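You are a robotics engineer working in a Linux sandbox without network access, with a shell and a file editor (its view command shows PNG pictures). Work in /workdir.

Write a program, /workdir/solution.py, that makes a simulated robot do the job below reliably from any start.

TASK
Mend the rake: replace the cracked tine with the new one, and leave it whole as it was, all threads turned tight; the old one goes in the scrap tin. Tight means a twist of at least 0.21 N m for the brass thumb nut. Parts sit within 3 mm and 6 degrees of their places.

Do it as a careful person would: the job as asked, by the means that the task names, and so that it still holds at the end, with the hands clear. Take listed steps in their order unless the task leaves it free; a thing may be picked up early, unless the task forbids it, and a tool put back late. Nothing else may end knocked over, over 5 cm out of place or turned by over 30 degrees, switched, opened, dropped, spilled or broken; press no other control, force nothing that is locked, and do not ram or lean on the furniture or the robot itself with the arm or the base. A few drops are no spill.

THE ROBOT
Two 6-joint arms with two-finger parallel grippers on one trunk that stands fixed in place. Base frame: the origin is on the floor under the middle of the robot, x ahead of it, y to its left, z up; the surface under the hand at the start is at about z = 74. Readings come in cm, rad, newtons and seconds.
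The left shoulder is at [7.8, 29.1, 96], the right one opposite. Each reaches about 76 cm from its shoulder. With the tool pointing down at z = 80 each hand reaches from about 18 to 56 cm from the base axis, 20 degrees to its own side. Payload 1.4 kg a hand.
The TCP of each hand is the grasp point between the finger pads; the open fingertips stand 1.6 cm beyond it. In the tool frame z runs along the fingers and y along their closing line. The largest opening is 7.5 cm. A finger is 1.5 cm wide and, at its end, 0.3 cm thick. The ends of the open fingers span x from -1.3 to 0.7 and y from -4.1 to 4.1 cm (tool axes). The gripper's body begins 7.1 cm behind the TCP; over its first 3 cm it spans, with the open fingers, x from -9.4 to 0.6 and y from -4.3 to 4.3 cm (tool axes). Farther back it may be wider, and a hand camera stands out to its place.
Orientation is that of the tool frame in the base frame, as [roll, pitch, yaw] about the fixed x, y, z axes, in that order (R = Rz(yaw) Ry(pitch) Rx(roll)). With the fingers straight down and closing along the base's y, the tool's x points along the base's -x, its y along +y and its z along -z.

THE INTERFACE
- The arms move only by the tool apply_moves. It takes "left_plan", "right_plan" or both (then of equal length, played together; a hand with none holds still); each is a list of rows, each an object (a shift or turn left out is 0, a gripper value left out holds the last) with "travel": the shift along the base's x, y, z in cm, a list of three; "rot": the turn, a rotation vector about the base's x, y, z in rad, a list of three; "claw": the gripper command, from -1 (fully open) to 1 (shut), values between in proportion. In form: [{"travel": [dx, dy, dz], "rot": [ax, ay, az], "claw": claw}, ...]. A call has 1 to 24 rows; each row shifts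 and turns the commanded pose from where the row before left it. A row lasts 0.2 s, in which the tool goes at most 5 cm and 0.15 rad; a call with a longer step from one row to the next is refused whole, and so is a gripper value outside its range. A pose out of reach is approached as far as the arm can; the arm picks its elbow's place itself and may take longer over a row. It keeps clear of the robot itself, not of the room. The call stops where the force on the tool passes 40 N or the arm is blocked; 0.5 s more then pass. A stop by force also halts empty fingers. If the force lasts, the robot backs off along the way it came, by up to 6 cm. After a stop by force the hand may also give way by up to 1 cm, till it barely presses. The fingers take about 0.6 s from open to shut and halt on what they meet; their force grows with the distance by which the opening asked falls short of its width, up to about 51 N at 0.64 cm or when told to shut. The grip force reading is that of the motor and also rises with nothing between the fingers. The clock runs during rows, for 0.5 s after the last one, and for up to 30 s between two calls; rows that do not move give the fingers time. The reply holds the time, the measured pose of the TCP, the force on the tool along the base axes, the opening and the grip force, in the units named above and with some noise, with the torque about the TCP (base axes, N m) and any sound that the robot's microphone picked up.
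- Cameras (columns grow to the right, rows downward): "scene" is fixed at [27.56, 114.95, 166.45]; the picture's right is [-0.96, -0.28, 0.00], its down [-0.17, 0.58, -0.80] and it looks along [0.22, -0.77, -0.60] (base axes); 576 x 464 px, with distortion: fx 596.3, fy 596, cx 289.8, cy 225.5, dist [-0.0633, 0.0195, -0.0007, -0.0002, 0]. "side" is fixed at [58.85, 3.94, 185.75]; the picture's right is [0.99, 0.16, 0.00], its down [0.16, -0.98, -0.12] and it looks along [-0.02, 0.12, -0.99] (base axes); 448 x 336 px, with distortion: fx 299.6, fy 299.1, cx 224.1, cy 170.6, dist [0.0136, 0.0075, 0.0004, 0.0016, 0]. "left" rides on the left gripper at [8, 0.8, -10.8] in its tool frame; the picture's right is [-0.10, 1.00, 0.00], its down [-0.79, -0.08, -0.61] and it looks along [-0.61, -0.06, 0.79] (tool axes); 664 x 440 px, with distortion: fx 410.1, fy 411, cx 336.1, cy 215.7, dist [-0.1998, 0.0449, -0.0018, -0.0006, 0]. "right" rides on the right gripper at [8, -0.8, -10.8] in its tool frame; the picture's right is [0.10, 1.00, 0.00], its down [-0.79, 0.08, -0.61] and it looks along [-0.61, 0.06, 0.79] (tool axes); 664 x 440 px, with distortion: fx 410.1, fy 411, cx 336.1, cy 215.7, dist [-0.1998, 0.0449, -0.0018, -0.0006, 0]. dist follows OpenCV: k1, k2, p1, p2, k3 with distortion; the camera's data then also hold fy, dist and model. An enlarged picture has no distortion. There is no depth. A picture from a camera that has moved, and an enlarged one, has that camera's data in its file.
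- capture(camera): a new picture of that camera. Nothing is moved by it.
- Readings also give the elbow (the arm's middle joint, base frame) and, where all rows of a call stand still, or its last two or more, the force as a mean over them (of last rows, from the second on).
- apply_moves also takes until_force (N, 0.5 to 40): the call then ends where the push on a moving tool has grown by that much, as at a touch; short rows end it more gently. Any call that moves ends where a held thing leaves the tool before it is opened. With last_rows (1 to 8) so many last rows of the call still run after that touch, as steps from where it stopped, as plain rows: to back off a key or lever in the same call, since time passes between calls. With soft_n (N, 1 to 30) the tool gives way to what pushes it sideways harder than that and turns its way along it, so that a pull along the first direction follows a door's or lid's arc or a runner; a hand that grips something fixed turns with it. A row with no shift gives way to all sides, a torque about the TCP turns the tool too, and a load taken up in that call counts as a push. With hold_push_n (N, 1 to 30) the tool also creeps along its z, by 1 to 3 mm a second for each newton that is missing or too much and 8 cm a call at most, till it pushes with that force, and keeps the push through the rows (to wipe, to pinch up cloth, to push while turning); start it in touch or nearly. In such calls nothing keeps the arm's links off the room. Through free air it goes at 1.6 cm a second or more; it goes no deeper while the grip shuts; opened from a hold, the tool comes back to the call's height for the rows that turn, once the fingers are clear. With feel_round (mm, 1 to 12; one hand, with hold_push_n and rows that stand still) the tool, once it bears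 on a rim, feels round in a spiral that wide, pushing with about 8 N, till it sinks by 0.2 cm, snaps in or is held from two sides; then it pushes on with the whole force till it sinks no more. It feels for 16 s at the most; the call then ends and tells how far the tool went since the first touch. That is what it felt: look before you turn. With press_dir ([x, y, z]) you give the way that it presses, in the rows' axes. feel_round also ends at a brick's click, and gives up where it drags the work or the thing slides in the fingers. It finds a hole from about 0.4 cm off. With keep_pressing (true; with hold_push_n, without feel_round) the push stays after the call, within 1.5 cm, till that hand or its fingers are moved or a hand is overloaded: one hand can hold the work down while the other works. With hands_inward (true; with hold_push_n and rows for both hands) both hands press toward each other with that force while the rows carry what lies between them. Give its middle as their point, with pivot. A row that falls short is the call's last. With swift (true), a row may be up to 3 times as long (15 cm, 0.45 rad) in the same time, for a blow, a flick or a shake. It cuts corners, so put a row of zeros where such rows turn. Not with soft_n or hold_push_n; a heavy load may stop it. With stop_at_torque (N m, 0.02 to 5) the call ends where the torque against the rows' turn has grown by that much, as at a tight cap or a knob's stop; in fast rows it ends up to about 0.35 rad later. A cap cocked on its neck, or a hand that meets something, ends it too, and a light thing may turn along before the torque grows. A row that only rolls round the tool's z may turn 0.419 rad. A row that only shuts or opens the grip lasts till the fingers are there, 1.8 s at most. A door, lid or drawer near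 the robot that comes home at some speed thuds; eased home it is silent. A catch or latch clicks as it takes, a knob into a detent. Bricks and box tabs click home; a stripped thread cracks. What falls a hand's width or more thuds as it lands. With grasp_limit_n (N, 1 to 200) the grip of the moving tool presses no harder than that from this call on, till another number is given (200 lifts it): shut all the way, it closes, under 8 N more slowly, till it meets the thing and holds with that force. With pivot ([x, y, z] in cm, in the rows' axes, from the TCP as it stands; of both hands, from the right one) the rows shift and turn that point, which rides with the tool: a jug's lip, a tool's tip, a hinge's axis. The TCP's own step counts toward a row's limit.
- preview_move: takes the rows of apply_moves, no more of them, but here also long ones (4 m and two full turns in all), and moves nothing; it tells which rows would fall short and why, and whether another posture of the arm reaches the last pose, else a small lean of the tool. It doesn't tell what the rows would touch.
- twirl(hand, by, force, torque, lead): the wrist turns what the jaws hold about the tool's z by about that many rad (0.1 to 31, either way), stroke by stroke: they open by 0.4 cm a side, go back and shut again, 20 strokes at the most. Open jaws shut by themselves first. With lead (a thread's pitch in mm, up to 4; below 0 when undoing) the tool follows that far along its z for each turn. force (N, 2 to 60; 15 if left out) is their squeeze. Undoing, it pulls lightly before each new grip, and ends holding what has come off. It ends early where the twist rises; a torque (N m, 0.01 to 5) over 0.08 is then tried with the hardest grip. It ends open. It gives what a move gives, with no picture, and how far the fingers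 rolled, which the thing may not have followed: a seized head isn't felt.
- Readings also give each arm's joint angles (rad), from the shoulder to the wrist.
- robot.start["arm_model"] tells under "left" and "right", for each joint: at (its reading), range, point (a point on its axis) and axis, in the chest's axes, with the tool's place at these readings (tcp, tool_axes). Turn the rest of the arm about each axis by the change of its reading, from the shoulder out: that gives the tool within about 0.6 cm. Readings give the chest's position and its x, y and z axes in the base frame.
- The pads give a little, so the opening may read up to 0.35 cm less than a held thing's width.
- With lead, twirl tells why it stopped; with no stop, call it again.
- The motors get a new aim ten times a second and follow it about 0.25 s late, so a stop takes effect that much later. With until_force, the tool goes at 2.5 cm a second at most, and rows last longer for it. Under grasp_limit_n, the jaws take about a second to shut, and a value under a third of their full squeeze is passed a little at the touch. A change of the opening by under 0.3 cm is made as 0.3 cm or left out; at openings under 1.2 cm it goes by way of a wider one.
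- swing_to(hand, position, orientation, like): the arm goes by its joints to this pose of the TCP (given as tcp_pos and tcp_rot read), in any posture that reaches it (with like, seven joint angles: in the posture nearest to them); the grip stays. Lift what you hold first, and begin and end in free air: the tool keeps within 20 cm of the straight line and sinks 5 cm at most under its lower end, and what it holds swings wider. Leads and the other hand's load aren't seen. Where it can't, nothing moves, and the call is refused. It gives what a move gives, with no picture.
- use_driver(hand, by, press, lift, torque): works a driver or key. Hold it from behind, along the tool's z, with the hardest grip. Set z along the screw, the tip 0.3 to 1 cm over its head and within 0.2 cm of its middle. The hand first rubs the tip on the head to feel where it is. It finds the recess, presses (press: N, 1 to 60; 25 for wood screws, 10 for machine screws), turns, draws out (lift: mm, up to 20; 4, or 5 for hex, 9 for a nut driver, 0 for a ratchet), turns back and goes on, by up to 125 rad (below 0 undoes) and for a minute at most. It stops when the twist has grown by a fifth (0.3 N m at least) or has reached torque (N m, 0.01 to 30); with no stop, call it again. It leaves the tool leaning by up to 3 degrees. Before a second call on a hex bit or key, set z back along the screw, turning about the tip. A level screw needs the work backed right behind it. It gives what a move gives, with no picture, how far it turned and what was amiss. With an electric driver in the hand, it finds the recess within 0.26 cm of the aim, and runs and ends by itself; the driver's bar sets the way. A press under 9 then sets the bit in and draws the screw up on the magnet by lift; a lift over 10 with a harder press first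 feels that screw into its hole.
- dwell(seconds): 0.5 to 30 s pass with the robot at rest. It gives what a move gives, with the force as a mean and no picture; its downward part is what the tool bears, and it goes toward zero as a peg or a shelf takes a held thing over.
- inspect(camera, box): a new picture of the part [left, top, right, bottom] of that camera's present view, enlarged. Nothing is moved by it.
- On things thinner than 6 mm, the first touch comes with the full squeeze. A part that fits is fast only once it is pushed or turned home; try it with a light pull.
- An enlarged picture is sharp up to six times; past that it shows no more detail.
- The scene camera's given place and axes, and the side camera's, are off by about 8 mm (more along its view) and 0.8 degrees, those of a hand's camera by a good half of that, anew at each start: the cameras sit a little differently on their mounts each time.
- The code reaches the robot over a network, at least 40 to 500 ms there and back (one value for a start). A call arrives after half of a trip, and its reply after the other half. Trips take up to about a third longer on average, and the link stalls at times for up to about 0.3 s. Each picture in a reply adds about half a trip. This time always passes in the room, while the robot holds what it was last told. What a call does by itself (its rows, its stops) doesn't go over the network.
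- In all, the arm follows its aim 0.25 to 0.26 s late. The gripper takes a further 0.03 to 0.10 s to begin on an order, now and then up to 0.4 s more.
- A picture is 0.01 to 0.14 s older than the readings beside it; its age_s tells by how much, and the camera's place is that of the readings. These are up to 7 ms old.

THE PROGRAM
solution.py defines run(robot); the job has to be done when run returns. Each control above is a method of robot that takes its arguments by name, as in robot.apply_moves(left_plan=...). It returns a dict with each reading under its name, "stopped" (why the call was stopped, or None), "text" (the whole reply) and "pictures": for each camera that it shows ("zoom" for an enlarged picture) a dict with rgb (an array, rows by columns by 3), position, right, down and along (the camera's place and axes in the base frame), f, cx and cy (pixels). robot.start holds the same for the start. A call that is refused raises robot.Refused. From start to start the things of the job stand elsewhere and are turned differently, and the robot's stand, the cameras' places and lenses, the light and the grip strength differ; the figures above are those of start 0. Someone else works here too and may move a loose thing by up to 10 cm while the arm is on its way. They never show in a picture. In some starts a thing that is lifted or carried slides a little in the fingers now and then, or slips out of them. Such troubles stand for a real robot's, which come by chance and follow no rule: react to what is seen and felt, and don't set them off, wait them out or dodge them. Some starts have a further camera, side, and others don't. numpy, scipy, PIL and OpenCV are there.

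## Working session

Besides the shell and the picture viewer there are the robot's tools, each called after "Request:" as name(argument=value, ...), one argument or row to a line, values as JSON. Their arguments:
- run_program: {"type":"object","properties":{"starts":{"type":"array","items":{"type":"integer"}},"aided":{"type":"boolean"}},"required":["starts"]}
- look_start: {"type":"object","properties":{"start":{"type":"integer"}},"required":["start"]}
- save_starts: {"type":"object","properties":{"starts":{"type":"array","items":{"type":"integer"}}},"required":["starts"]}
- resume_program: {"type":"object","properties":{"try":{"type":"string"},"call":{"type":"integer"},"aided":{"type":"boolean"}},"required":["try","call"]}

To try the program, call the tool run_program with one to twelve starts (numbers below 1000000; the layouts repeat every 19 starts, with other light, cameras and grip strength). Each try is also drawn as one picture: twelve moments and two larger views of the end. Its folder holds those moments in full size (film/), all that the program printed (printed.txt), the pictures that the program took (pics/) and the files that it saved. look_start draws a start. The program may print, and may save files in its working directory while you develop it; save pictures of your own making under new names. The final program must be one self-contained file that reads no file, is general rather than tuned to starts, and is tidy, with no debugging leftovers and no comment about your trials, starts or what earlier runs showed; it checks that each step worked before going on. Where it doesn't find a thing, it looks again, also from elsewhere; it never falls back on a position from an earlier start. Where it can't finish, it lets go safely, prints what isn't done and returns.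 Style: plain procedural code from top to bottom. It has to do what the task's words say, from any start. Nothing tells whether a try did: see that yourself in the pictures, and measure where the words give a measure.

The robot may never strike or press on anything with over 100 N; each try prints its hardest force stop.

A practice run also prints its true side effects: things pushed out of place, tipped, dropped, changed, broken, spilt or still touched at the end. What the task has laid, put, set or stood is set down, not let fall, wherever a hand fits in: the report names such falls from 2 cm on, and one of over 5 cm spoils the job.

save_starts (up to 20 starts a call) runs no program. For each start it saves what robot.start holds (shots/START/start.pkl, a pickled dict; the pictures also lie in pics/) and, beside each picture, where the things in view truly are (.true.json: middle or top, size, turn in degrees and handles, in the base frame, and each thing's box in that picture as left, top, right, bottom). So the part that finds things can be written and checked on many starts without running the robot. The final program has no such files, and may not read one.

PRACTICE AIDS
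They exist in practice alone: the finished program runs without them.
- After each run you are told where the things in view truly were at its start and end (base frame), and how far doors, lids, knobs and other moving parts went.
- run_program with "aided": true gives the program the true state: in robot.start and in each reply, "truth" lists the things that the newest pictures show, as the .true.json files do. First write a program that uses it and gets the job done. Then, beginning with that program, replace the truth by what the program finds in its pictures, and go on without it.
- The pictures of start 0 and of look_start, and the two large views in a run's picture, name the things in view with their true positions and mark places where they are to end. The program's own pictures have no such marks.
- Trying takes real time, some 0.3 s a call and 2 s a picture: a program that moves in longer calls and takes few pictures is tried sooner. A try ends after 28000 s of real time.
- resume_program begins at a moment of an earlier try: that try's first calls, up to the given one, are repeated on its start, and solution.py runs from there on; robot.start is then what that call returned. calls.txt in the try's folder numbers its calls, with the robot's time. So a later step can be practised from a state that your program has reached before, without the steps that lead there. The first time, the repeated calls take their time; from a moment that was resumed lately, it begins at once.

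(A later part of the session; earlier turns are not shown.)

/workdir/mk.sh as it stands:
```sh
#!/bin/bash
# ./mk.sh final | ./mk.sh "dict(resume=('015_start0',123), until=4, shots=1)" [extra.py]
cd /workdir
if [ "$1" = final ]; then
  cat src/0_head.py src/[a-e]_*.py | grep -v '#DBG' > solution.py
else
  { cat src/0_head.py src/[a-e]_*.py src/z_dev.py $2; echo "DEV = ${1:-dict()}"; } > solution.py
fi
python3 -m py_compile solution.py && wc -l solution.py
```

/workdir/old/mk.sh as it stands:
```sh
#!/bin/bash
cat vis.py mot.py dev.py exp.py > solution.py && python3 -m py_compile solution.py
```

```bash
cd /workdir && cat src/d_look.py src/z_dev.py
```

```text
# ---------------------------------------------------------------- looking

def camera_pose(pic):
    T = frame(pic["position"])
    T[:3, :3] = Rotation.from_matrix(np.transpose([pic["right"], pic["down"], pic["along"]])).as_matrix()
    return T


def picture(hand, points=None, margin=0.0):
    """A view through the hand's camera, enlarged round the points if some are given."""
    lens = dict(S["lens"][hand], T=tool(hand) @ S["camera"][hand])
    size, zoom = np.array(lens["rgb"].shape[1::-1]), 1
    if points is not None:
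        pixels = project(lens, points)
        border = margin * lens["f"][0] / np.linalg.norm(points.mean(0) - lens["T"][:3, 3])
        zoom = min(5, *size / (np.ptp(pixels, axis=0) + 2 * border))
    if zoom < 1.25:
        pic = call("capture", camera=hand)["pictures"][hand]
    else:
        half = size / zoom / 2
        middle = np.clip((pixels.min(0) + pixels.max(0)) / 2, half, size - half)
        part = np.r_[middle - half, middle + half].astype(int).tolist()
        pic = call("inspect", camera=hand, box=part)["pictures"]["zoom"]
    return make_view(pic, offset(camera_pose(pic) @ inv(S["mount"][hand]), S["error"][hand]) @ S["camera"][hand])


def own_body(hand, view, but=None):
    """The parts of the hand, and its load, that stand in its camera's view."""
    T, thing = view["T"] @ inv(S["camera"][hand]), held(hand)
    load = [(thing["model"], T @ thing["grip"])] if thing and thing is not but else []
    return [(fingers(round(opening(hand), 1), 0.1) + [PALM], T)] + load


def calibrate(hand):
    """Finds where the camera really sits on the hand, from the outline of the open fingers."""
    model = fingers(opening(hand))
    view = picture(hand, carry(tool(hand), [(x, y, z) for x, z in ((0.6, 1.6), (-2, -1)) for y in (-4.5, 4.5)]), 1.0)
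    view["T"] = S["mount"][hand]
    found = fit(view, model + [PALM], np.eye(4), [], [0.4] * 3 + [0.005] * 3, view["T"][:3, 3], 1.2)
    S["camera"][hand] = inv(found["T"]) @ view["T"]
    return found["share"] > 0.6


def locate(hand):
    """Corrects the hand's pose by what its camera shows of the rake's head and its tines; gives that view."""
    lapse(hand)
    view = picture(hand)
    arm, joints, seen_from = S["arm"][hand], joint_angles(hand), view["T"] @ inv(S["camera"][hand])
    model, others = HEAD, own_body(hand, view)
    for thing in S["things"]:
        if thing["place"] == "rake" and thing["colour"] == "orange":
            model = model + placed(thing["model"], inv(S["rake"]) @ thing["T"])
        elif thing["place"] in ("rake", "loose"):
            others.append((thing["model"], thing["T"]))
    lever, best = levers(arm, joints[None])[0], dict(share=0.45)
    for doubt, least in ((arm["doubt"], 25), (arm["doubt"] + 0.15 * np.diag(OFFSETS ** 2), 80)):
        spread = lever.T @ doubt @ lever
        found = fit(view, model, S["rake"], others, inv(spread), seen_from[:3, 3], 2.5 * np.sqrt(spread.max()))
        note_sight(hand, seen_from, found, np.sqrt(spread.diagonal()))  #DBG
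        if found["count"] > least and found["share"] > best["share"] + 0.1:
            best = dict(found, doubt=doubt)
        if found["share"] > 0.75:
            break
    if "T" not in best:
        return view
    correction, arm["doubt"] = S["rake"] @ inv(best["T"]), best["doubt"]
    learn(hand, joints, difference(seen_from, correction @ seen_from), best["info"])
    return dict(view, T=correction @ view["T"])


def look_at(point, hands, far=False, heading=0):
    """Brings one of the hands' cameras over the point and gives that hand; None if they can't get there."""
    angles = [(yaw, lean) for yaw in range(-90, 91, 15) for lean in (0, 10, 20, 30, 40)]
    poses = [grasp_pose(point, yaw, lean, (-6.2, 0, 21) if far else (-2.4, 0, 13)) for yaw, lean in angles]
    costs = [abs(yaw - heading) / 60 + abs(lean - 10) / 20 for yaw, lean in angles]
    choice = choose(hands, costs, [[T] for T in poses], 7.5, room=1.4)
    if not choice:
        return None
    hand, n = choice
    travel(hand, poses[n])
    if not held(hand) and opening(hand) < 7:
        play(hand, [claw(7.5)])
    return hand


def nearer_first(point):
    return HANDS if point[1] > 0 else HANDS[::-1]


def overviews(near):
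    """Views of the bench: first from where the cameras are, then from one place after another."""
    yield picture(S["busy"])
    for camera in S["fixed cameras"]:
        pic = call("capture", camera=camera)["pictures"][camera]
        yield make_view(pic, camera_pose(pic))
    points = [np.array([x, y, BENCH]) for x in (32, 44, 56) for y in (-28, -10, 10, 28)]
    for point in sorted(points, key=lambda point: np.linalg.norm(point - near)):
        hand = look_at(point, nearer_first(point), far=True)
        if hand:
            yield picture(hand)


def coloured(view, colour):
    """Where the picture has that colour, judged against the colour of the bench."""
    tone = cv2.GaussianBlur(view["tones"], (0, 0), 0.8)
    pixels = project(view, np.mgrid[25:62, -40:40, BENCH:BENCH + 1].reshape(3, -1).T).astype(int)
    wood = tone[tuple(pixels[in_picture(view, pixels)].T[::-1])]
    wood = wood[wood[:, 1] + wood[:, 2] > 0.25]
    light, red, yellow = (tone - np.median(wood if len(wood) > 20 else tone.reshape(-1, 3), 0)).transpose(2, 0, 1)
    return {"orange": (red > 0.3) & (yellow > 0.1) & (light > -0.45), "brass": (yellow > 0.4) & (red < 0.3),
            "red": (red > 0.35) & (yellow < 0.1), "green": red < -0.45,
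            "grey": (red < -0.13) & (yellow < -0.25) & (light > -0.35)}[colour].astype(np.uint8)


def blobs(view, kind, known=()):
    """Patches on the bench that have the colour and about the size of that kind of thing."""
    mask = coloured(view, kind["colour"])
    for solids, T in known:
        mask[cv2.dilate(silhouette(view, solids, T), np.ones((7, 7))) > 0] = 0
    mask = cv2.morphologyEx(cv2.morphologyEx(mask, cv2.MORPH_OPEN, np.ones((2, 2))), cv2.MORPH_CLOSE, np.ones((3, 3)))
    count, labels, stats, centres = cv2.connectedComponentsWithStats(mask)
    found = []
    for n in np.flatnonzero(stats[:, 4] > 8)[1:]:
        spot = on_level(view, centres[n], BENCH + kind["middle"][2])
        area = stats[n, 4] * (np.linalg.norm(spot - view["T"][:3, 3]) / view["f"][0]) ** 2
        if 19 < spot[0] < 70 and abs(spot[1]) < 55 and kind["area"][0] < area < kind["area"][1]:
            found.append(dict(mask=labels == n, centre=centres[n], spot=spot, area=area))
    return sorted(found, key=lambda blob: -blob["area"])


def lookalikes(thing):
    return [(t["model"], t["T"]) for t in S["things"]
            if t is not thing and t["colour"] == thing["colour"] and t["place"] in ("rake", "loose")]


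def resting_poses(view, thing, blob):
    """Poses in which the thing could fill the patch: for each way of lying, the best heading and the best opposite."""
    found = []
    for tilt, roll in thing["rests"]:
        tries = []
        for heading in [0] if thing["spins"] is ROUND and tilt % 180 == 0 else range(0, 360, 10):
            T = at_rest(thing, heading, tilt, roll)
            centre = carry(T, thing["middle"])
            for level in BENCH + np.array([0, 1.8, 4.3]):
                pose = frame(on_level(view, blob["centre"], level + centre[2]) - centre) @ T
                mask = silhouette(view, thing["model"][:2] if thing["seat"] is not None else thing["model"], pose) > 0
                tries.append((np.count_nonzero(mask & blob["mask"]) / np.count_nonzero(mask | blob["mask"]), pose))
        tries.sort(key=lambda t: -t[0])
        found += tries[:1] + [t for t in tries if (tilt or roll) and t[1][:3, 1] @ tries[0][1][:3, 1] < 0][:1]
    return [T for overlap, T in found if overlap > max(0.25, 0.6 * max(t[0] for t in found))]


def match(hand, thing, guesses, slack, spread, axes=np.eye(3), about=None):
    """The best fit of the thing to a close-up, near one of the guesses."""
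    view = picture(hand, np.vstack([carry(T, corners(thing["model"])) for T in guesses]), 0.6 + spread)
    others, turn = own_body(hand, view, thing) + bodies(thing), np.kron(np.eye(2), axes)
    prior = turn @ np.diag(1 / np.square(slack)) @ turn.T
    fits = [fit(view, thing["model"], T, others, prior, carry(T, about or thing["middle"]), spread) for T in guesses]
    return max(fits, key=lambda found: found["merit"])


def believable(thing, found):
    return found["merit"] > thing["merit"] - 0.015 * S["troubles"]


def measure(hand, thing, *arguments, **options):
    """The thing's pose as match gives it; None if it isn't there."""
    found = match(hand, thing, *arguments, **options)
    return found["T"] if believable(thing, found) else None


def recognise(hand, thing):
    """Looks for the thing on its seat, if it was last near it, and among the patches of its colour."""
    view, best = locate(hand), dict(merit=0.0)
    if thing["seat"] is not None and thing["T"] is not None and off_seat(thing)[0] < 4:
        perches = [raised(thing["seat"], height) for height in np.arange(0, thing["clear"] - 0.8, 0.7)]
        best = match(hand, thing, perches, [0.2, 0.2, 0.4, 0.08, 0.08, 0.03], 0.7)
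    for blob in blobs(view, thing, lookalikes(thing) + own_body(hand, view))[:4]:
        guesses = resting_poses(view, thing, blob) if best["merit"] < thing["merit"] + 0.15 else []
        if guesses:
            slack = [1.5, 1.5, 1.0] + [0.15 if len(guesses) > 1 else 0.04] * 2 + [0.15]
            best = max(best, match(hand, thing, guesses, slack, 1.0), key=lambda found: found["merit"])
    if believable(thing, best):
        note_pose(thing, best["T"])
    return believable(thing, best)


def likely_spots(thing):
    near = S["rake"][:3, 3]
    if thing["T"] is not None:
        near = np.r_[middle(thing)[:2], BENCH + 1.5]
        yield near
    for view in overviews(near):
        yield from (blob["spot"] for blob in blobs(view, thing, lookalikes(thing))[:4])


def find(thing, hands=None):
    """Finds a thing, where it was last seen or else anywhere on the bench; gives the hand that sees it."""
    thing["place"], looked = "lost", []
    for spot in likely_spots(thing):
        if all(np.linalg.norm(spot - other) > 3 for other in looked):
            looked.append(spot)
            for heading in (0, -45 * np.sign(spot[1])):
                hand = look_at(spot, hands or nearer_first(spot), thing["spins"] is not ROUND, heading)
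                if hand and recognise(hand, thing):
                    dbg('found', thing['name'], thing['place'], off_truth(thing))  #DBG
                    return hand
    raise Trouble("the %s is nowhere to be seen" % thing["name"])


def look_again(hand, thing):
    """Measures a thing anew from close by; tells whether it is about where it was."""
    T = measure(hand, thing, [thing["T"]], [0.6, 0.6, 0.4, 0.05, 0.05, 0.06], 0.9)
    if T is None:
        thing["place"] = "lost"
    else:
        note_pose(thing, T)
    return T is not None


def visit(thing, hands):
    """Looks whether the thing still lies where it was, and finds it if it doesn't."""
    hand = look_at(middle(thing), hands)
    if not (hand and look_again(hand, thing)):
        find(thing)


def look_at_load(hand):
    """Measures how the thing lies in the fingers now."""
    thing, T = held(hand), tool(hand)
    for doubt in (1, 3):
        slack = [0.3 * doubt, 0.12, 0.3 * doubt, 0.025, 0.08 * doubt, 0.025]
        found = measure(hand, thing, [T @ thing["grip"]], slack, 0.6 * doubt, T[:3, :3])
        if found is not None:
            thing["grip"] = inv(tool(hand)) @ found
            return True
    return False


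def free_spot(hand, thing):
    """A pose on a bare stretch of the bench before the rake, turned so that a hand can get at the thing there."""
    round_ = thing["spins"] is ROUND
    wanted = carry(S["rake"], thing["aside"])
    size = np.ptp(corners(thing["model"]), axis=0)
    size = (size[[size.argmax()] * 2] if round_ else size[1::-1]) + 4.6
    for away in ((0, 0), (-7, 0), (0, 12), (-7, 12), (0, -12), (-7, -12)):
        centre = wanted + (away[0], away[1] * SIDE[hand], 0)
        if not look_at(centre, [hand], far=True):
            continue
        view = locate(hand)
        cells = centre + np.mgrid[-14:14:0.2, -26:26:0.2, 0:1].transpose(1, 2, 3, 0)[:, :, 0]
        pixels, patch = project(view, cells), np.ones((5, 5))
        tone = cv2.medianBlur(sample(view, "tones", 0.8, pixels), 5)
        rough = cv2.blur((cv2.dilate(tone, patch) - cv2.erode(tone, patch)).max(2), (5, 5))
        view["hidden"] = sum(silhouette(view, *body) for body in bodies() + own_body(hand, view))
        rough[~in_picture(view, pixels) | (sample(view, "hidden", 0.8, pixels) > 0.3) | (cells[..., 0] < 24)] = 1
        worst = cv2.dilate(rough, np.ones((size / 0.2).astype(int)), borderValue=1)
        cost = np.linalg.norm(cells - wanted, axis=2) + 100 * np.maximum(0, worst - 0.2)
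        best = np.unravel_index(cost.argmin(), cost.shape)
        dbg('free spot', cells[best], worst[best]); save_map(rough, worst)  #DBG
        if worst[best] < 0.3 + 0.03 * S["troubles"]:
            x, y, _ = cells[best] - S["arm"][hand]["point"][0]
            return frame(cells[best]) @ spin(90 + round_ * np.degrees(np.arctan2(y, x)))
    raise Trouble("there is no room on the bench for the %s" % thing["name"])


def find_block(hand, tine):
    """Places the block in which the tine stands, by its row of dark holes."""
    view, foot = picture(hand), frame(np.r_[tine["T"][:2, 3], BENCH])
    row = [(x, 0, 2) for x in np.arange(3, 17, 1.5)]
    poses = [foot @ spin(heading) for heading in range(360)]
    light = sample(view, "tones", 1.5, project(view, np.array([carry(T, row) for T in poses])))[..., 0]
    contrast = np.clip(light[:, 1::2] - light[:, ::2], -0.2, 0.2).sum(1)
    dbg('block', contrast.max(), contrast.argmax(), carry(poses[contrast.argmax()], (7.5, 0, 1)), [t['centre'] for t in S.get('truth', []) if t['name'] == 'tine block'])  #DBG
    if contrast.max() > 0.35:
        note_pose(add_thing("tine block", BLOCK), poses[contrast.argmax()])


# ---------------------------------------------------------------- finding the rake

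WHOLE_RAKE = sum([placed(NUT["model"], T) for T in NUT_SEATS] + [placed(TINE["model"], T) for T in TINE_SEATS],
                 HEAD + placed(BAR["model"], BAR_SEAT))


def rake_guesses(view):
    """Poses of the rake that pairs of brass nuts, with the green head between them, suggest."""
    nuts = [on_level(view, blob["centre"], BENCH + 5.4) for blob in blobs(view, NUT)[:12]]
    green, ranked = coloured(view, "green"), []
    for a, b in combinations(sorted(nuts, key=lambda p: p[1]), 2):
        T = frame(np.r_[(a + b)[:2] / 2, BENCH]) @ spin(np.degrees(np.arctan2(a[0] - b[0], b[1] - a[1])))
        if abs(np.linalg.norm(a - b) - 20) < 4:
            ranked.append((green[silhouette(view, HEAD[:2], T) > 0].mean(), T))
    return [T for share, T in sorted(ranked, key=lambda r: -r[0]) if share > 0.05]


def sight_rake(hand, guess):
    """The tool's pose in the rake's axes, seen from that hand's side of it; None if the rake isn't there."""
    for yaw, lean, ahead in ((50, 30, 4), (35, 25, 2), (60, 35, 6)):
        travel(hand, guess @ grasp_pose(4 * UP, -yaw * SIDE[hand], lean, (-ahead, 0, 24)))
        if not calibrate(hand):
            continue
        view = picture(hand)
        for T in rake_guesses(view)[:2]:
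            found = fit(view, WHOLE_RAKE, T, own_body(hand, view), [2, 2, 2, 0.07, 0.07, 0.07], T[:3, 3], 1.5)
            if found["share"] > 0.55:
                return dict(seen=inv(found["T"]) @ tool(hand), read=reading(hand), joints=joint_angles(hand),
                            info=found["info"] / 4)
    return None


def find_rake():
    """Places the rake where both hands' views of it agree best with their readings."""
    for view in overviews((45, 0, BENCH)):
        for guess in rake_guesses(view)[:1]:
            sights = [sight_rake(hand, guess) for hand in HANDS]
            if all(sights):
                seen, read = (np.array([sight[key][:3, 3] for sight in sights]) for key in ("seen", "read"))
                R = spin(np.angle(complex(*(read[0] - read[1])[:2]) / complex(*(seen[0] - seen[1])[:2]), deg=True))
                S["rake"] = frame(np.r_[(read - carry(R, seen)).mean(0)[:2], BENCH]) @ R
                for hand, sight in zip(HANDS, sights):
                    learn(hand, sight["joints"], difference(sight["read"], S["rake"] @ sight["seen"]), sight["info"])
                dbg('rake', S['rake'][:3, 3], np.degrees(turn_of(S['rake'])), [np.r_[e[:3], np.degrees(e[3:])] for e in S['error'].values()])  #DBG
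                return
    raise Trouble("the rake is nowhere to be seen")


def face_rake():
    """Brings a hand's camera before the rake's head; gives the hand and its view."""
    hand = look_at(carry(S["rake"], (0, 0, 5)), sorted(HANDS[::-1], key=lambda hand: bool(held(hand))))
    if not hand:
        raise Trouble("no hand gets to the rake")
    return hand, locate(hand)


def orange_tines():
    """For each hole of the head, whether a sound, orange tine stands in it."""
    view = face_rake()[1]
    view["orange"] = coloured(view, "orange")
    shafts = carry(S["rake"], [[(0, y, z) for z in np.linspace(5, 8.5, 12)] for y in HOLES])
    return sample(view, "orange", 0.8, project(view, shafts)).mean(1) > 0.4


def check_tines():
    """Measures how each of the tines in the head stands, and finds those that have left it."""
    hand = face_rake()[0]
    for tine in S["tines"]:
        if tine["place"] == "rake":
            leaning = [nudged(tine["seat"], np.array([0, 0, 0.3, x, y, 0]), carry(tine["seat"], (0, 0, 1.2)))
                       for x in (-0.2, 0.2) for y in (-0.2, 0.2)]
            for guesses in ([tine["seat"]], leaning):
                T = measure(hand, tine, guesses, [0.1, 0.1, 0.2, 0.1, 0.1, 0.02], 0.9, about=(0, 0, 1.2))
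                if T is not None:
                    note_pose(tine, T)
                    break
            else:
                tine["place"] = "lost"
            dbg('   tine', tine['place'], seated(tine), off_truth(tine))  #DBG
            if seated(tine):
                tine["T"] = tine["seat"]
    find_lost()


def find_lost():
    for thing in S["things"]:
        if thing["place"] == "lost":
            find(thing)


# ---- development aids
import pickle, os, sys, time
np.set_printoptions(precision=2, suppress=True, linewidth=250)
LOG = open('log.txt', 'w')
def fmt(a):
    if isinstance(a, (float, np.floating)): return '%.2f' % a
    if isinstance(a, (list, tuple)): return '(' + ' '.join(fmt(x) for x in a) + ')'
    if isinstance(a, np.ndarray): return '[' + ' '.join('%.2f' % x for x in a.ravel()) + ']'
    return str(a)
def dbg(*a):
    print(' '.join(fmt(x) for x in a), file=LOG); LOG.flush()
CNT = [0]
LAST = []
def overlay(tag, view, found=None):
    CNT[0] += 1
    img = view['rgb'][..., ::-1].copy()
    if found is not None and found['count']:
        u = project(view, carry(found['T'], LAST[0]['at']))
        for p, m in zip(u, LAST[1]):
            cv2.circle(img, (int(p[0]*16), int(p[1]*16)), 12, (255,255,0) if m else (255,0,255), -1, cv2.LINE_AA, 4)
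    cv2.imwrite('n%03d_%s.jpg' % (CNT[0], tag.replace(' ','_')), img)
    if found is not None:
        dbg('      [%d %s] share %.2f n %d x' % (CNT[0], tag, found['share'], found['count']), found['x'][:3], np.degrees(found['x'][3:]))
_fit = fit
SHOTS = []
def fit(view, solids, T0, *a, **k):
    found = _fit(view, solids, T0, *a, **k)
    f = sys._getframe(1)
    while f.f_code.co_name in ('measure', 'match', '<listcomp>'): f = f.f_back
    overlay(f.f_code.co_name, view, found)
    if DEV.get('shots'):
        pickle.dump(dict(tag=f.f_code.co_name, solids=solids, T0=T0, args=a, T=found['T'], truth=S.get('truth'), view={k: view[k] for k in ('T','f','c','dist','rgb')}), open('s%03d.pkl' % CNT[0], 'wb'))
    return found
def save_map(rough, worst):
    CNT[0] += 1
    cv2.imwrite('n%03d_map.jpg' % CNT[0], np.vstack([cv2.applyColorMap(np.clip(m[::-1, ::-1]*600,0,255).astype(np.uint8), cv2.COLORMAP_JET) for m in (rough, worst)]))
def angles(T):
    return T[:3, 3], 'yaw', np.degrees(np.arctan2(-T[0, 1], T[1, 1])), 'lean', np.degrees(np.arccos(-T[2, 2]))
TRUE = {'right nut': ('brass thumb nut', .85), 'left nut': ('brass thumb nut', .85), 'new tine': ('tine', 4), 'tine': ('tine', 4), 'cracked tine': ('cracked tine', 4), 'keeper bar': ('keeper bar', .4), 'scrap tin': ('scrap tin', 1.5)}
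def off_truth(thing):
    if not thing or not S.get('truth'): return ''
    name, z = TRUE[thing['name']]
    T = tool(thing['place']) @ thing['grip'] if thing['place'] in HANDS else thing['T']
    c = carry(T, (0, 0, z))
    ts = [t for t in S['truth'] if t['name'] == name]
    if not ts: return 'unseen'
    t = min(ts, key=lambda t: np.linalg.norm(np.array(t['centre']) - c))
    if S.get('true rake') is not None and S['rake'] is not None:
        c = carry(S['true rake'] @ inv(S['rake']), c)
    return '{true %s yaw %s tilt %s err %s tilt %.0f age %d}' % (t['centre'], t['yaw'], t['tilt'], fmt(c - t['centre']), np.degrees(np.arccos(min(1, T[2, 2]))), S['calls'] - S['truth at'])
_call = call
def dropped(k):
    """Fault injection: opens the fingers somewhere along the rows."""
    hand = 'left' if 'left_plan' in k else 'right'
    thing, rows = held(hand), k[hand + '_plan']
    if not thing or not DEV.get('drop') or S.get('drops', 0) >= DEV.get('most', 3): return None
    if DEV.get('only') and not any(o in thing['name'] for o in DEV['only']): return None
    for i, row in enumerate(rows):
        way = np.linalg.norm(row['travel'])
        if RNG.random() < DEV['drop'] * min(way, 1.5) / (60 if 'bar' in thing['name'] else 30): break
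    else: return None
    S['drops'] = S.get('drops', 0) + 1
    part = [dict(r) for r in rows[:i + 3]]
    part[i].update(claw(thing['width'] + 1.0))
    r = _call('apply_moves', **{hand + '_plan': part})
    aim = S['aim'][hand]
    for row in part: aim = offset(aim, np.r_[row['travel'], row['rot']])
    x = difference(aim, reading(hand))
    r = _call('apply_moves', **{hand + '_plan': [dict(travel=x[:3].round(2).tolist(), rot=x[3:].round(3).tolist(), **claw(thing['shut'])), {}, {}]})
    S['calls'] += 1
    dbg('INJECTED DROP', thing['name'], carry(tool(hand) @ thing['grip'], thing['middle']), opening(hand))
    return dict(r, stopped='the held thing left the tool')
def call(name, **k):
    r = (name == 'apply_moves' and dropped(k)) or _call(name, **k)
    S['calls'] = S.get('calls', 0) + 1
    if r.get('truth') and r.get('pictures'): S['truth'], S['truth at'] = r['truth'], S['calls']
    extra = [l for l in r['text'].split('\n') if 'left_tcp_pos' in r and not l.startswith(('left_','right_','chest','time_s','left joints','right joints', 'stops so far'))]
    if extra or r['stopped']: dbg('   call', S['calls'], name, r['stopped'], [e for e in extra if e != r['stopped']])
    return r
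RNG = np.random.default_rng()
def show(hand, tag='', *more):
    r = S['now']
    if DEV.get('peek') and S.get('truth') and not tag.startswith('  '):
        pass
    dbg(tag, 'c%d t%.0f' % (S.get('calls',0), r['time_s']), tool(hand)[:3,3], 'lead', lead(hand)[:3], 'F', r[hand+'_contact_force'], 'Tz', r[hand+'_torque'][2], 'w', opening(hand), '%.0fN' % r[hand+'_finger_force'], *more)
def keep():
    dbg('KEEP at call', S.get('calls', 0), 'cpu %.0f' % time.process_time())
    pickle.dump({k: v for k, v in S.items() if k not in ('robot', 'trouble')}, open('state%d.pkl' % S.get('calls', 0), 'wb'))
SIGHTS = []
def note_sight(hand, seen_from, found, doubt):
    SIGHTS.append(dict(hand=hand, read=reading(hand), joints=S['now'][hand + '_joint angles'], before=S['error'][hand].copy(), true=S['rake'] @ inv(found['T']) @ seen_from,
        info=found['info'], share=found['share'], count=found['count'], doubt=doubt, load=(held(hand) or {}).get('name'), arm=S['arm'][hand], lead=lead(hand), n=CNT[0], force=S['now'][hand + '_contact_force']))
    pass
def on_trouble():
    keep()
_begin = begin
def begin(robot):
    if DEV.get('resume'):
        S.update(pickle.load(open('/workdir/runs/%s/state%d.pkl' % DEV['resume'], 'rb')))
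        S['robot'] = robot
        for t in S['things']:
            t.update({'right nut': NUT, 'left nut': NUT, 'new tine': TINE, 'tine': TINE, 'cracked tine': CRACKED_TINE, 'keeper bar': BAR, 'scrap tin': TIN, 'tine block': BLOCK}[t['name']])
        S['drops'] = 0
        return
    _begin(robot)
    S['troubles'] = 0
    S['calls'] = 0
    if robot.start.get('truth'):
        S['truth'], S['truth at'] = robot.start['truth'], 0
        S['true rake'] = frame((49.5, [t for t in S['truth'] if t['name'] == 'keeper bar'][0]['centre'][1], 74))
def skip_step(n, what):
    if n < S.get('step', 0) or n >= DEV.get('until', 99):
        if n == DEV.get('until', 99): S['step'] = n; keep()
        return True
    S['step'] = n
    dbg('=====', what); keep()
    return False
def peek(hand, tag, thing=None):
    thing = thing or held(hand)
    v = picture(hand, carry(tool(hand), [(-2,-2,-1),(2,2,3)]), 0.5); overlay(tag, v)
    show(hand, tag, off_truth(thing))
```

```bash
cd /workdir && cat src/a_vis.py && ./mk.sh "dict(shots=0)"
```

```text
UP = np.array([0.0, 0.0, 1.0])


def unit(v):
    return v / (np.linalg.norm(v, axis=-1, keepdims=True) + 1e-12)


def frame(p=(0, 0, 0), turn=(0, 0, 0)):
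    T = np.eye(4)
    T[:3, :3] = Rotation.from_rotvec(turn).as_matrix()
    T[:3, 3] = p
    return T


def inv(T):
    return np.linalg.inv(T)


def carry(T, p):
    return np.asarray(p, float) @ T[:3, :3].T + T[:3, 3]


def turn_of(T):
    return Rotation.from_matrix(T[..., :3, :3]).as_rotvec()


def spin(degrees):
    return frame(turn=np.radians(degrees) * UP)


def tip(degrees):
    return frame(turn=(0, np.radians(degrees), 0))


def grasp_pose(point, yaw, lean, pad=(0, 0, 0)):
    """The tool leaning from straight down toward the heading yaw (degrees), with the point at pad (tool axes)."""
    return frame(point) @ spin(yaw) @ tip(180 - lean) @ frame(np.negative(pad))


def raised(T, height):
    return frame(height * UP) @ T


def offset(T, x):
    """The poses shifted by x[:3] and turned by x[3:] about their own origins."""
    T = np.array(T)
    T[..., :3, :3] = Rotation.from_rotvec(x[..., 3:]).as_matrix() @ T[..., :3, :3]
    T[..., :3, 3] += x[..., :3]
    return T


def difference(A, B):
    """The offset that takes the pose A to B."""
    return np.r_[B[:3, 3] - A[:3, 3], turn_of(B @ inv(A))]


# ---------------------------------------------------------------- bodies made of convex solids

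# Colour of each material as (log brightness, log red/green, log green/blue), relative to the bench.
TONES = {"wood": (0, 0, 0), "green": (-1.2, -0.7, -0.1), "orange": (0, 0.55, 0.6), "brass": (0, 0, 1.0),
         "steel": (0.1, -0.25, -0.45), "grey": (0, -0.3, -0.45), "red": (-0.7, 0.9, -0.4),
         "finger": (-1.1, -0.35, -0.6), "dark": (-2.0, -0.2, -0.2), "any": (0, 0, 0)}
NAMES = list(TONES)
TONE = np.array([TONES[n] for n in NAMES]) * [0.5, 1, 1]


def solid(points, material, sharp=True):
    points = np.array(points, float)
    hull = ConvexHull(points)
    planes = hull.equations
    ends, sides = [], []
    for i, (corners, beside) in enumerate(zip(hull.simplices, hull.neighbors)):
        for k, j in enumerate(beside):
            if j > i and planes[i, :3] @ planes[j, :3] < 0.99999:
                ends.append(points[np.delete(corners, k)])
                sides.append(planes[[i, j]])
    middle = points.mean(0)
    return dict(planes=np.unique(planes.round(6), axis=0), ends=np.array(ends), sides=np.array(sides),
                material=NAMES.index(material), sharp=sharp, middle=middle, points=points,
                radius=np.linalg.norm(points - middle, axis=1).max())


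def box(x, y, z, material, sharp=True):
    return solid([(a, b, c) for a in x for b in y for c in z], material, sharp)


def lathe(profile, material, x=0.0, y=0.0, sharp=True):
    a = np.arange(24) * np.pi / 12
    return solid([(x + r * c, y + r * s, z) for r, z in profile for c, s in zip(np.cos(a), np.sin(a))],
                 material, sharp)


def corners(solids):
    return np.vstack([s["points"] for s in solids])


def placed(solids, T):
    return [dict(s, planes=s["planes"] @ inv(T), sides=s["sides"] @ inv(T), ends=carry(T, s["ends"]),
                 points=carry(T, s["points"]), middle=carry(T, s["middle"])) for s in solids]


def distance(s, points):
    return (points @ s["planes"][:, :3].T + s["planes"][:, 3]).max(1)


def skin(s):
    """Points spread over the surface of a solid."""
    if "skin" not in s:
        steps = [np.linspace(a, b, int((b - a) / 0.6) + 2) for a, b in zip(s["points"].min(0), s["points"].max(0))]
        grid = np.stack(np.meshgrid(*steps), -1).reshape(-1, 3)
        edges = [np.linspace(a, b, int(np.linalg.norm(b - a) / 0.5) + 2) for a, b in s["ends"]]
        points = np.vstack(edges + [grid[np.abs(distance(s, grid)) < 0.02]])
        s["skin"] = points[np.unique((points / 0.3).round(), axis=0, return_index=True)[1]]
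    return s["skin"]


# ---------------------------------------------------------------- fitting a body's outline to a picture

def tones(rgb):
    light = np.log(rgb.astype(np.float32) + 12)
    return np.dstack([0.5 * light.mean(2), light[..., 0] - light[..., 1], light[..., 1] - light[..., 2]])


def make_view(pic, T):
    return dict(T=T, f=np.array([pic["f"], pic.get("fy", pic["f"])]), c=np.array([pic["cx"], pic["cy"]]) - 0.5,
                dist=np.array(pic.get("dist", np.zeros(5)), float), rgb=pic["rgb"], tones=tones(pic["rgb"]))


def project(view, points):
    q = carry(inv(view["T"]), points)
    x, y = (q[..., i] / np.maximum(q[..., 2], 0.1) for i in (0, 1))
    k1, k2, p1, p2, k3 = view["dist"]
    r = np.minimum(x * x + y * y, 1.6)
    g = 1 + r * (k1 + r * (k2 + r * k3))
    return np.stack([x * g + 2 * p1 * x * y + p2 * (r + 2 * x * x),
                     y * g + 2 * p2 * x * y + p1 * (r + 2 * y * y)], -1) * view["f"] + view["c"]


def rays(view, pixels):
    K = np.array([[view["f"][0], 0, view["c"][0]], [0, view["f"][1], view["c"][1]], [0, 0, 1]])
    q = cv2.undistortPoints(np.array(pixels, float).reshape(-1, 1, 2), K, view["dist"])[:, 0]
    return unit(np.c_[q, np.ones(len(q))]) @ view["T"][:3, :3].T


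def on_level(view, pixel, z):
    eye, way = view["T"][:3, 3], rays(view, pixel)[0]
    return eye + way * (z - eye[2]) / min(way[2], -0.01)


def in_picture(view, pixels, border=5):
    return ((pixels >= border) & (pixels < np.array(view["rgb"].shape[1::-1]) - border)).all(-1)


def silhouette(view, solids, T):
    mask = np.zeros(view["rgb"].shape[:2], np.uint8)
    for s in solids:
        pixels = np.clip(project(view, carry(T, s["points"])), -3000, 3000)
        cv2.fillConvexPoly(mask, cv2.convexHull(pixels.round().astype(np.int32)), 1)
    return mask


def first_hit(eye, ways, bodies):
    """For each ray: the number of the solid that it meets first, its material and its distance."""
    depth = np.full(len(ways), np.inf)
    which = np.full(len(ways), -1)
    material = np.zeros(len(ways), int)
    n = 0
    for solids, T in bodies:
        o, d = carry(inv(T), eye), ways @ T[:3, :3]
        for s in solids:
            m = s["middle"] - o
            near = np.flatnonzero(m @ m - (d @ m) ** 2 < s["radius"] ** 2)
            slope = d[near] @ s["planes"][:, :3].T
            t = -(s["planes"][:, :3] @ o + s["planes"][:, 3]) / np.where(slope == 0, 1e-12, slope)
            enter = np.where(slope < 0, t, 0).max(1, initial=0)
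            hit = (enter < np.where(slope >= 0, t, np.inf).min(1, initial=np.inf)) & (enter < depth[near])
            depth[near[hit]], which[near[hit]], material[near[hit]] = enter[hit], n, s["material"]
            n += 1
    return which, material, depth


def outline(view, solids, T, others, spacing=4.0):
    """Visible outline points of a body: place (body axes), outward normal (pixels), colour step, weight, solid."""
    eye = view["T"][:3, 3]
    o = carry(inv(T), eye)
    found = []
    for n, s in enumerate(solids):
        facing = s["sides"][..., :3] @ o + s["sides"][..., 3] > 0
        rim = (facing[:, 0] != facing[:, 1]) & s["sharp"]
        for (a, b), side in zip(s["ends"][rim], s["sides"][rim]):
            normal = unit(np.cross(b - a, a - o))
            normal *= np.sign(normal @ (side[0, :3] + side[1, :3]))
            length = np.linalg.norm(np.cross(unit(a - o), unit(b - o))) * view["f"][0] / spacing
            length /= 3 if np.linalg.norm(b - a) > 10 else 1.5 if np.linalg.norm(b - a) > 1.5 else 1
            count = int(min(length, 150)) + 1
            at = a + np.outer((np.arange(count) + 0.5) / count, b - a)
            found.append(np.c_[at, np.tile([*normal, min(1, length / count), n], (count, 1))])
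    found = np.vstack(found)
    p, out = carry(T, found[:, :3]), found[:, 3:6] @ T[:3, :3].T
    u = project(view, p)
    seen = in_picture(view, u) & ((p - eye) @ view["T"][:3, 2] > 2)
    found, p, out, u = found[seen], p[seen], out[seen], u[seen]
    bodies = [(solids, T)] + list(others)
    own, inside, _ = first_hit(eye, unit(p - 0.04 * out - eye), bodies)
    _, outside, behind = first_hit(eye, unit(p + 0.06 * out - eye), bodies)
    step = TONE[inside] - TONE[outside]
    vague = (inside == NAMES.index("any")) != (outside == NAMES.index("any"))
    good = (own == found[:, 7]) & (vague | (np.linalg.norm(step, axis=1) > 0.15))
    good &= behind > np.linalg.norm(p - eye, axis=1) - 1.0
    step = unit(step) * ~vague[:, None]
    along = unit(project(view, p + 0.01 * np.cross(out, unit(p - eye))) - u)
    normal = np.c_[along[:, 1], -along[:, 0]]
    normal *= np.sign(((project(view, p + 0.01 * out) - u) * normal).sum(1))[:, None]
    return dict(at=found[good, :3], normal=normal[good], step=step[good], weight=found[good, 6],
                part=found[good, 7].astype(int), scale=view["f"][0] / np.linalg.norm(p[good] - eye, axis=1))


def sample(view, kind, blur, pixels):
    if (kind, blur) not in view:
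        view[kind, blur] = cv2.GaussianBlur(view[kind].astype(np.float32), (0, 0), blur)
    pixels = pixels.astype(np.float32)
    return cv2.remap(view[kind, blur], pixels[..., 0], pixels[..., 1], cv2.INTER_LINEAR,
                     borderMode=cv2.BORDER_REPLICATE)


def find_edges(view, u, rim, reach):
    """For each outline point: how far along its normal the expected edge lies, and how clear it is."""
    offsets = np.arange(-int(np.max(reach)) - 2, int(np.max(reach)) + 3)
    grid = u[:, None] + offsets[None, :, None] * rim["normal"][:, None]
    tone, rgb = sample(view, "tones", 1.0, grid), sample(view, "rgb", 0.8, grid)
    drop = 2 * (tone[:, :-2] - tone[:, 2:])
    strength = np.where(rim["step"].any(1)[:, None], np.einsum("nkc,nc->nk", drop, rim["step"]),
                        0.6 * np.linalg.norm(drop, axis=2))
    a, b, c = strength[:, :-2], strength[:, 1:-1], strength[:, 2:]
    far = np.abs(offsets[2:-2]) / np.reshape(reach, (-1, 1))
    merit = np.where((b >= a) & (b > c) & (b > 0.08) & (far <= 1), np.abs(b) ** 0.7 * np.exp(-far ** 2), 0)
    i, k = np.arange(len(u)), merit.argmax(1)
    edge = offsets[k + 2].astype(float)
    change = (np.diff(rgb, axis=1) ** 2).sum(2) + 1e-3
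    between = offsets[1:] - 0.5
    for _ in range(3):
        w = change * np.exp(-0.5 * ((between - edge[:, None]) / 1.3) ** 2)
        edge = w @ between / w.sum(1)
    return edge, np.clip(b[i, k] / 0.3, 0, 1) * (merit[i, k] > 0)


def nudged(T, x, about):
    return frame(about + x[:3], x[3:]) @ frame(-about) @ T


def project_nudged(view, points, xs, about):
    turns = Rotation.from_rotvec(xs[:, 3:]).as_matrix()
    return project(view, (points - about) @ turns.transpose(0, 2, 1) + (about + xs[:, :3])[:, None])


def likely_shifts(view, rim, T0, prior, about, spread):
    """Nudges that slide the outline onto the right colour steps, the best first."""
    rng = np.random.default_rng(1)
    weight = rim["weight"] * rim["step"].any(1) + 1e-6
    pick = rng.choice(len(weight), 200, p=weight / weight.sum())
    points, normal, step = carry(T0, rim["at"][pick]), rim["normal"][pick], rim["step"][pick]
    scale = np.median(rim["scale"])
    u = project_nudged(view, points, np.vstack([np.zeros(6), 1e-4 * np.eye(6)]), about)
    J = ((u[1:] - u[0]) / 1e-4 / scale).reshape(6, -1)
    cover = np.linalg.inv(prior + J @ J.T / len(points) / spread ** 2)
    count = int(np.clip(1500 * spread, 300, 3000))
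    xs = rng.multivariate_normal(np.zeros(6), cover, count) * rng.uniform(0, 1, (count, 1)) ** 0.5
    u = project_nudged(view, points, xs, about)
    gap = max(1.5, min(0.4 * spread, 0.35) * scale)
    blur = float(np.ceil(gap / 2))
    drop = sample(view, "tones", blur, u - gap * normal) - sample(view, "tones", blur, u + gap * normal)
    score = np.tanh((drop * step).sum(2) / 0.35).mean(1) - 0.004 * ((xs @ prior) * xs).sum(1)
    return xs[np.argsort(-score)[:4]]


def settle(view, rim, T0, x, prior, about, widths):
    """Draws the outline onto the edges near it, within each of the widths (cm) in turn."""
    points = carry(T0, rim["at"])
    for width in widths:
        reach = np.maximum(4, width * rim["scale"])
        u = project_nudged(view, points, x[None], about)[0]
        edge, trust = find_edges(view, u, rim, reach)
        goal = (u * rim["normal"]).sum(1) + edge
        wide = width > 0.2
        tolerance = reach / 2 if wide else np.maximum(0.8, reach / 4)
        weight = rim["weight"] * trust * (rim["step"].any(1) | (not wide))
        for loose in (2, 1, 1):
            u = project_nudged(view, points, x + np.vstack([np.zeros(6), 1e-4 * np.eye(6)]), about)
            place = (u * rim["normal"]).sum(2)
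            J, miss = (place[1:] - place[0]).T / 1e-4, goal - place[0]
            w = weight / (1 + (miss / tolerance / loose) ** 2) / (tolerance * (1 if wide else 2)) ** 2
            info = J.T @ (J * w[:, None])
            x = x + np.linalg.solve(info + prior, J.T @ (w * miss) - prior @ x)
    met = (trust > 0.3) & (np.abs(miss) < np.maximum(1.3, 0.04 * rim["scale"]))
    LAST[:] = rim, met  #DBG
    count, total = rim["weight"] @ met, rim["weight"].sum()
    return dict(T=nudged(T0, x, about), x=x, info=info, count=count, share=count / total, merit=count / (total + 10))


def fit(view, solids, T0, others, slack, about, spread=0.5):
    """Pose of a body whose outline best matches the picture, near T0.

    share is the part of the outline in view that matches; merit is the same, less where little of it is in view.
    """
    prior = np.diag(1 / np.square(slack)) if np.ndim(slack) == 1 else slack
    best = nothing = dict(T=T0, count=0, share=0.0, merit=0.0, info=np.zeros((6, 6)), x=np.zeros(6))
    rim = outline(view, solids, T0, others)
    if len(rim["at"]) < 12:
        return nothing
    if spread:
        widths = [w for w in (0.9, 0.6, 0.6, 0.4, 0.4, 0.25, 0.25, 0.15, 0.1) if w <= max(spread, 0.15)]
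        tries = [settle(view, rim, T0, x, prior, about, widths[n:] or [0.1])
                 for n, x in enumerate([np.zeros(6), *likely_shifts(view, rim, T0, prior, about, spread)])]
        best = max(tries, key=lambda t: t["share"] - 0.003 * t["x"] @ prior @ t["x"])
        rim = outline(view, solids, best["T"], others)
        if len(rim["at"]) < 12:
            return nothing
    widths = [0.4, 0.25] if spread > 0.8 else []
    return settle(view, rim, T0, best["x"], prior, about, widths + [0.15, 0.1, 0.08, 0.08])
1773 solution.py
```

Request:
run_program(
  starts=[2,11,12,10,17,9],
  aided=true,
)

```text
start 2: the program ran to its end; ended at 1739 s after 933 calls; force stops 0; side effects: none; picture: runs/030_start2/film.png
truly, at the start (base frame, cm): tine middle [49.5, 10.6, 79.8], turned -90.0 degrees; tine middle [49.5, 7.8, 79.8], turned -90.0 degrees; tine middle [49.5, 5.0, 79.8], turned -90.0 degrees; tine middle [35.9, -12.4, 78.8], turned -86.0 degrees; tine middle [49.5, -0.6, 79.8], turned -90.0 degrees; keeper bar middle [49.5, 5.0, 77.9], turned -90.0 degrees; brass thumb nut middle [49.5, 15.0, 79.1], turned -90.0 degrees; brass thumb nut middle [49.5, -5.0, 79.1], turned -90.0 degrees; cracked tine middle [49.5, 2.2, 79.8], turned -90.0 degrees; rake scrap top [58.0, -8.7, 74.4], turned -92.0 degrees; tine block middle [36.5, -19.8, 75.0], turned -86.0 degrees; bar rest middle [48.5, 35.0, 74.7], turned -90.0 degrees; scrap tin middle [58.0, -8.7, 75.5], turned -92.0 degrees
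truly, at the end (base frame, cm): tine middle [49.5, 10.6, 79.8], turned -90.0 degrees; tine middle [49.5, 7.8, 79.8], turned -90.0 degrees; tine middle [49.5, 5.0, 79.8], turned -90.0 degrees; tine middle [49.5, 2.2, 79.8], turned -135.0 degrees; tine middle [49.5, -0.6, 79.8], turned -90.0 degrees; keeper bar middle [49.4, 5.1, 77.9], turned -90.0 degrees; brass thumb nut middle [49.5, 15.0, 79.1], turned -164.0 degrees; brass thumb nut middle [49.5, -5.0, 79.1], turned -118.0 degrees; cracked tine middle [58.4, -9.5, 75.1], turned 177.0 degrees; rake scrap top [58.0, -8.7, 74.4], turned -92.0 degrees; tine block middle [36.5, -19.9, 75.0], turned -86.0 degrees; bar rest middle [48.5, 35.0, 74.7], turned -90.0 degrees; scrap tin middle [58.0, -8.7, 75.5], turned -92.0 degrees

start 11: the program ran to its end; ended at 1656 s after 860 calls; force stops 0; side effects: none; picture: runs/030_start11/film.png
truly, at the start (base frame, cm): tine middle [49.5, 15.6, 79.8], turned -90.0 degrees; tine middle [49.5, 12.8, 79.8], turned -90.0 degrees; tine middle [49.5, 10.0, 79.8], turned -90.0 degrees; tine middle [39.7, -11.4, 78.8], turned -59.0 degrees; tine middle [49.5, 4.4, 79.8], turned -90.0 degrees; keeper bar middle [49.5, 10.0, 77.9], turned -90.0 degrees; brass thumb nut middle [49.5, 20.0, 79.1], turned -90.0 degrees; brass thumb nut middle [49.5, 0.0, 79.1], turned -90.0 degrees; cracked tine middle [49.5, 7.2, 79.8], turned -90.0 degrees; rake scrap top [58.5, -16.0, 74.4], turned -90.0 degrees; tine block middle [43.6, -17.8, 75.0], turned -59.0 degrees; bar rest middle [48.5, 40.0, 74.7], turned -90.0 degrees; scrap tin middle [58.5, -16.0, 75.5], turned -90.0 degrees
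truly, at the end (base frame, cm): tine middle [49.5, 15.6, 79.8], turned -90.0 degrees; tine middle [49.5, 12.8, 79.8], turned -90.0 degrees; tine middle [49.5, 10.0, 79.8], turned -90.0 degrees; tine middle [49.5, 7.2, 79.8], turned -57.0 degrees; tine middle [49.5, 4.4, 79.8], turned -90.0 degrees; keeper bar middle [49.4, 10.1, 77.9], turned -90.0 degrees; brass thumb nut middle [49.5, 20.0, 79.1], turned 10.0 degrees; brass thumb nut middle [49.5, 0.0, 79.1], turned -30.0 degrees; cracked tine middle [58.6, -16.7, 75.1], turned 179.0 degrees; rake scrap top [58.5, -16.0, 74.4], turned -90.0 degrees; bar rest middle [48.5, 40.0, 74.7], turned -90.0 degrees; tine block middle [43.5, -17.9, 75.0], turned -58.0 degrees; scrap tin middle [58.5, -16.0, 75.5], turned -90.0 degrees

start 12: the program ran to its end; ended at 1770 s after 861 calls; force stops 0; side effects: none; picture: runs/030_start12/film.png
truly, at the start (base frame, cm): tine middle [49.5, 0.6, 79.8], turned -90.0 degrees; tine middle [49.5, -2.2, 79.8], turned -90.0 degrees; tine middle [49.5, -5.0, 79.8], turned -90.0 degrees; tine middle [32.1, -16.3, 78.8], turned -74.0 degrees; tine middle [49.5, -10.6, 79.8], turned -90.0 degrees; keeper bar middle [49.5, -5.0, 77.9], turned -90.0 degrees; brass thumb nut middle [49.5, 5.0, 79.1], turned -90.0 degrees; brass thumb nut middle [49.5, -15.0, 79.1], turned -90.0 degrees; cracked tine middle [49.5, -7.8, 79.8], turned -90.0 degrees; rake scrap top [58.5, -31.0, 74.4], turned -90.0 degrees; tine block middle [34.1, -23.5, 75.0], turned -74.0 degrees; bar rest middle [48.5, 25.0, 74.7], turned -90.0 degrees; scrap tin middle [58.5, -31.0, 75.5], turned -90.0 degrees
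truly, at the end (base frame, cm): tine middle [49.5, 0.6, 79.8], turned -89.0 degrees; tine middle [49.5, -2.2, 79.8], turned -89.0 degrees; tine middle [49.5, -5.0, 79.8], turned -89.0 degrees; tine middle [49.5, -7.8, 79.8], turned -135.0 degrees; tine middle [49.5, -10.6, 79.8], turned -89.0 degrees; keeper bar middle [49.5, -5.0, 77.9], turned -90.0 degrees; brass thumb nut middle [49.5, 5.0, 79.1], turned -34.0 degrees; brass thumb nut middle [49.5, -15.0, 79.1], turned -122.0 degrees; cracked tine middle [58.1, -30.3, 75.1], turned 12.0 degrees; rake scrap top [58.5, -31.0, 74.4], turned -90.0 degrees; tine block middle [34.1, -23.5, 75.0], turned -74.0 degrees; bar rest middle [48.5, 25.0, 74.7], turned -90.0 degrees; scrap tin middle [58.5, -31.0, 75.5], turned -90.0 degrees

start 10: the program ran to its end; ended at 1776 s after 831 calls; force stops 0; side effects: none; picture: runs/030_start10/film.png
truly, at the start (base frame, cm): tine middle [49.5, 10.6, 79.8], turned -90.0 degrees; tine middle [49.5, 7.8, 79.8], turned -90.0 degrees; tine middle [49.5, 5.0, 79.8], turned -90.0 degrees; tine middle [33.5, -14.8, 78.8], turned -83.0 degrees; tine middle [49.5, -0.6, 79.8], turned -90.0 degrees; keeper bar middle [49.5, 5.0, 77.9], turned -90.0 degrees; brass thumb nut middle [49.5, 15.0, 79.1], turned -90.0 degrees; brass thumb nut middle [49.5, -5.0, 79.1], turned -90.0 degrees; cracked tine middle [49.5, 2.2, 79.8], turned -90.0 degrees; rake scrap top [58.5, -21.0, 74.4], turned -90.0 degrees; tine block middle [34.4, -22.3, 75.0], turned -83.0 degrees; bar rest middle [48.5, 35.0, 74.7], turned -90.0 degrees; scrap tin middle [58.5, -21.0, 75.5], turned -90.0 degrees
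truly, at the end (base frame, cm): tine middle [49.5, 10.6, 79.8], turned -89.0 degrees; tine middle [49.5, 7.8, 79.8], turned -89.0 degrees; tine middle [49.5, 5.0, 79.8], turned -89.0 degrees; tine middle [49.5, 2.2, 79.8], turned -135.0 degrees; tine middle [49.5, -0.6, 79.8], turned -89.0 degrees; keeper bar middle [49.5, 5.1, 77.9], turned -90.0 degrees; brass thumb nut middle [49.5, 15.0, 79.1], turned -36.0 degrees; brass thumb nut middle [49.5, -5.0, 79.1], turned -135.0 degrees; cracked tine middle [58.1, -21.4, 75.1], turned 167.0 degrees; rake scrap top [58.5, -21.0, 74.4], turned -90.0 degrees; tine block middle [34.4, -22.3, 75.0], turned -83.0 degrees; bar rest middle [48.5, 35.0, 74.7], turned -90.0 degrees; scrap tin middle [58.5, -21.0, 75.5], turned -90.0 degrees

start 17: the program ran to its end; ended at 1606 s after 859 calls; force stops 0; side effects: none; picture: runs/030_start17/film.png
truly, at the start (base frame, cm): tine middle [49.5, 10.6, 79.8], turned -90.0 degrees; tine middle [49.5, 7.8, 79.8], turned -90.0 degrees; tine middle [49.5, 5.0, 79.8], turned -90.0 degrees; tine middle [35.6, -14.9, 78.8], turned -75.0 degrees; tine middle [49.5, -0.6, 79.8], turned -90.0 degrees; keeper bar middle [49.5, 5.0, 77.9], turned -90.0 degrees; brass thumb nut middle [49.5, 15.0, 79.1], turned -90.0 degrees; brass thumb nut middle [49.5, -5.0, 79.1], turned -90.0 degrees; cracked tine middle [49.5, 2.2, 79.8], turned -90.0 degrees; rake scrap top [58.5, -21.0, 74.4], turned -90.0 degrees; tine block middle [37.5, -22.1, 75.0], turned -75.0 degrees; scrap tin middle [58.5, -21.0, 75.5], turned -90.0 degrees; bar rest middle [48.5, 35.0, 74.7], turned -90.0 degrees
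truly, at the end (base frame, cm): tine middle [49.5, 10.6, 79.8], turned -89.0 degrees; tine middle [49.5, 7.8, 79.8], turned -89.0 degrees; tine middle [49.5, 5.0, 79.8], turned -90.0 degrees; tine middle [49.5, 2.2, 79.8], turned -114.0 degrees; tine middle [49.5, -0.6, 79.8], turned -90.0 degrees; keeper bar middle [49.5, 4.9, 77.9], turned -90.0 degrees; brass thumb nut middle [49.5, 15.0, 79.1], turned -36.0 degrees; brass thumb nut middle [49.5, -5.0, 79.1], turned -91.0 degrees; cracked tine middle [58.5, -22.2, 75.1], turned 170.0 degrees; rake scrap top [58.5, -21.0, 74.4], turned -90.0 degrees; tine block middle [37.5, -22.1, 75.0], turned -74.0 degrees; bar rest middle [48.5, 35.0, 74.7], turned -90.0 degrees; scrap tin middle [58.5, -21.0, 75.5], turned -90.0 degrees

start 9: the program ran to its end; ended at 1876 s after 1044 calls; force stops 0; side effects: none; picture: runs/030_start9/film.png
truly, at the start (base frame, cm): tine middle [49.5, 0.6, 79.8], turned -90.0 degrees; tine middle [49.5, -2.2, 79.8], turned -90.0 degrees; tine middle [49.5, -5.0, 79.8], turned -90.0 degrees; tine middle [41.0, -26.2, 78.8], turned -120.0 degrees; tine middle [49.5, -10.6, 79.8], turned -90.0 degrees; keeper bar middle [49.5, -5.0, 77.9], turned -90.0 degrees; brass thumb nut middle [49.5, 5.0, 79.1], turned -90.0 degrees; brass thumb nut middle [49.5, -15.0, 79.1], turned -90.0 degrees; cracked tine middle [49.5, -7.8, 79.8], turned -90.0 degrees; rake scrap top [58.5, -31.0, 74.4], turned -90.0 degrees; tine block middle [37.2, -32.7, 75.0], turned -120.0 degrees; bar rest middle [48.5, 25.0, 74.7], turned -90.0 degrees; scrap tin middle [58.5, -31.0, 75.5], turned -90.0 degrees
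truly, at the end (base frame, cm): tine middle [49.5, 0.5, 79.8], turned -75.0 degrees; tine middle [49.5, -2.3, 79.8], turned -90.0 degrees; tine middle [49.5, -5.1, 79.8], turned -90.0 degrees; tine middle [49.5, -7.9, 79.8], turned -118.0 degrees; tine middle [49.5, -10.7, 79.8], turned -85.0 degrees; keeper bar middle [49.5, -5.1, 77.9], turned -90.0 degrees; brass thumb nut middle [49.5, 5.0, 79.1], turned -88.0 degrees; brass thumb nut middle [49.5, -15.0, 79.1], turned -137.0 degrees; cracked tine middle [58.6, -30.5, 75.1], turned 1.0 degrees; rake scrap top [58.5, -31.1, 74.4], turned -90.0 degrees; tine block middle [37.2, -32.5, 75.0], turned -120.0 degrees; bar rest middle [48.5, 25.0, 74.7], turned -90.0 degrees; scrap tin middle [58.5, -31.1, 75.5], turned -90.0 degrees
```

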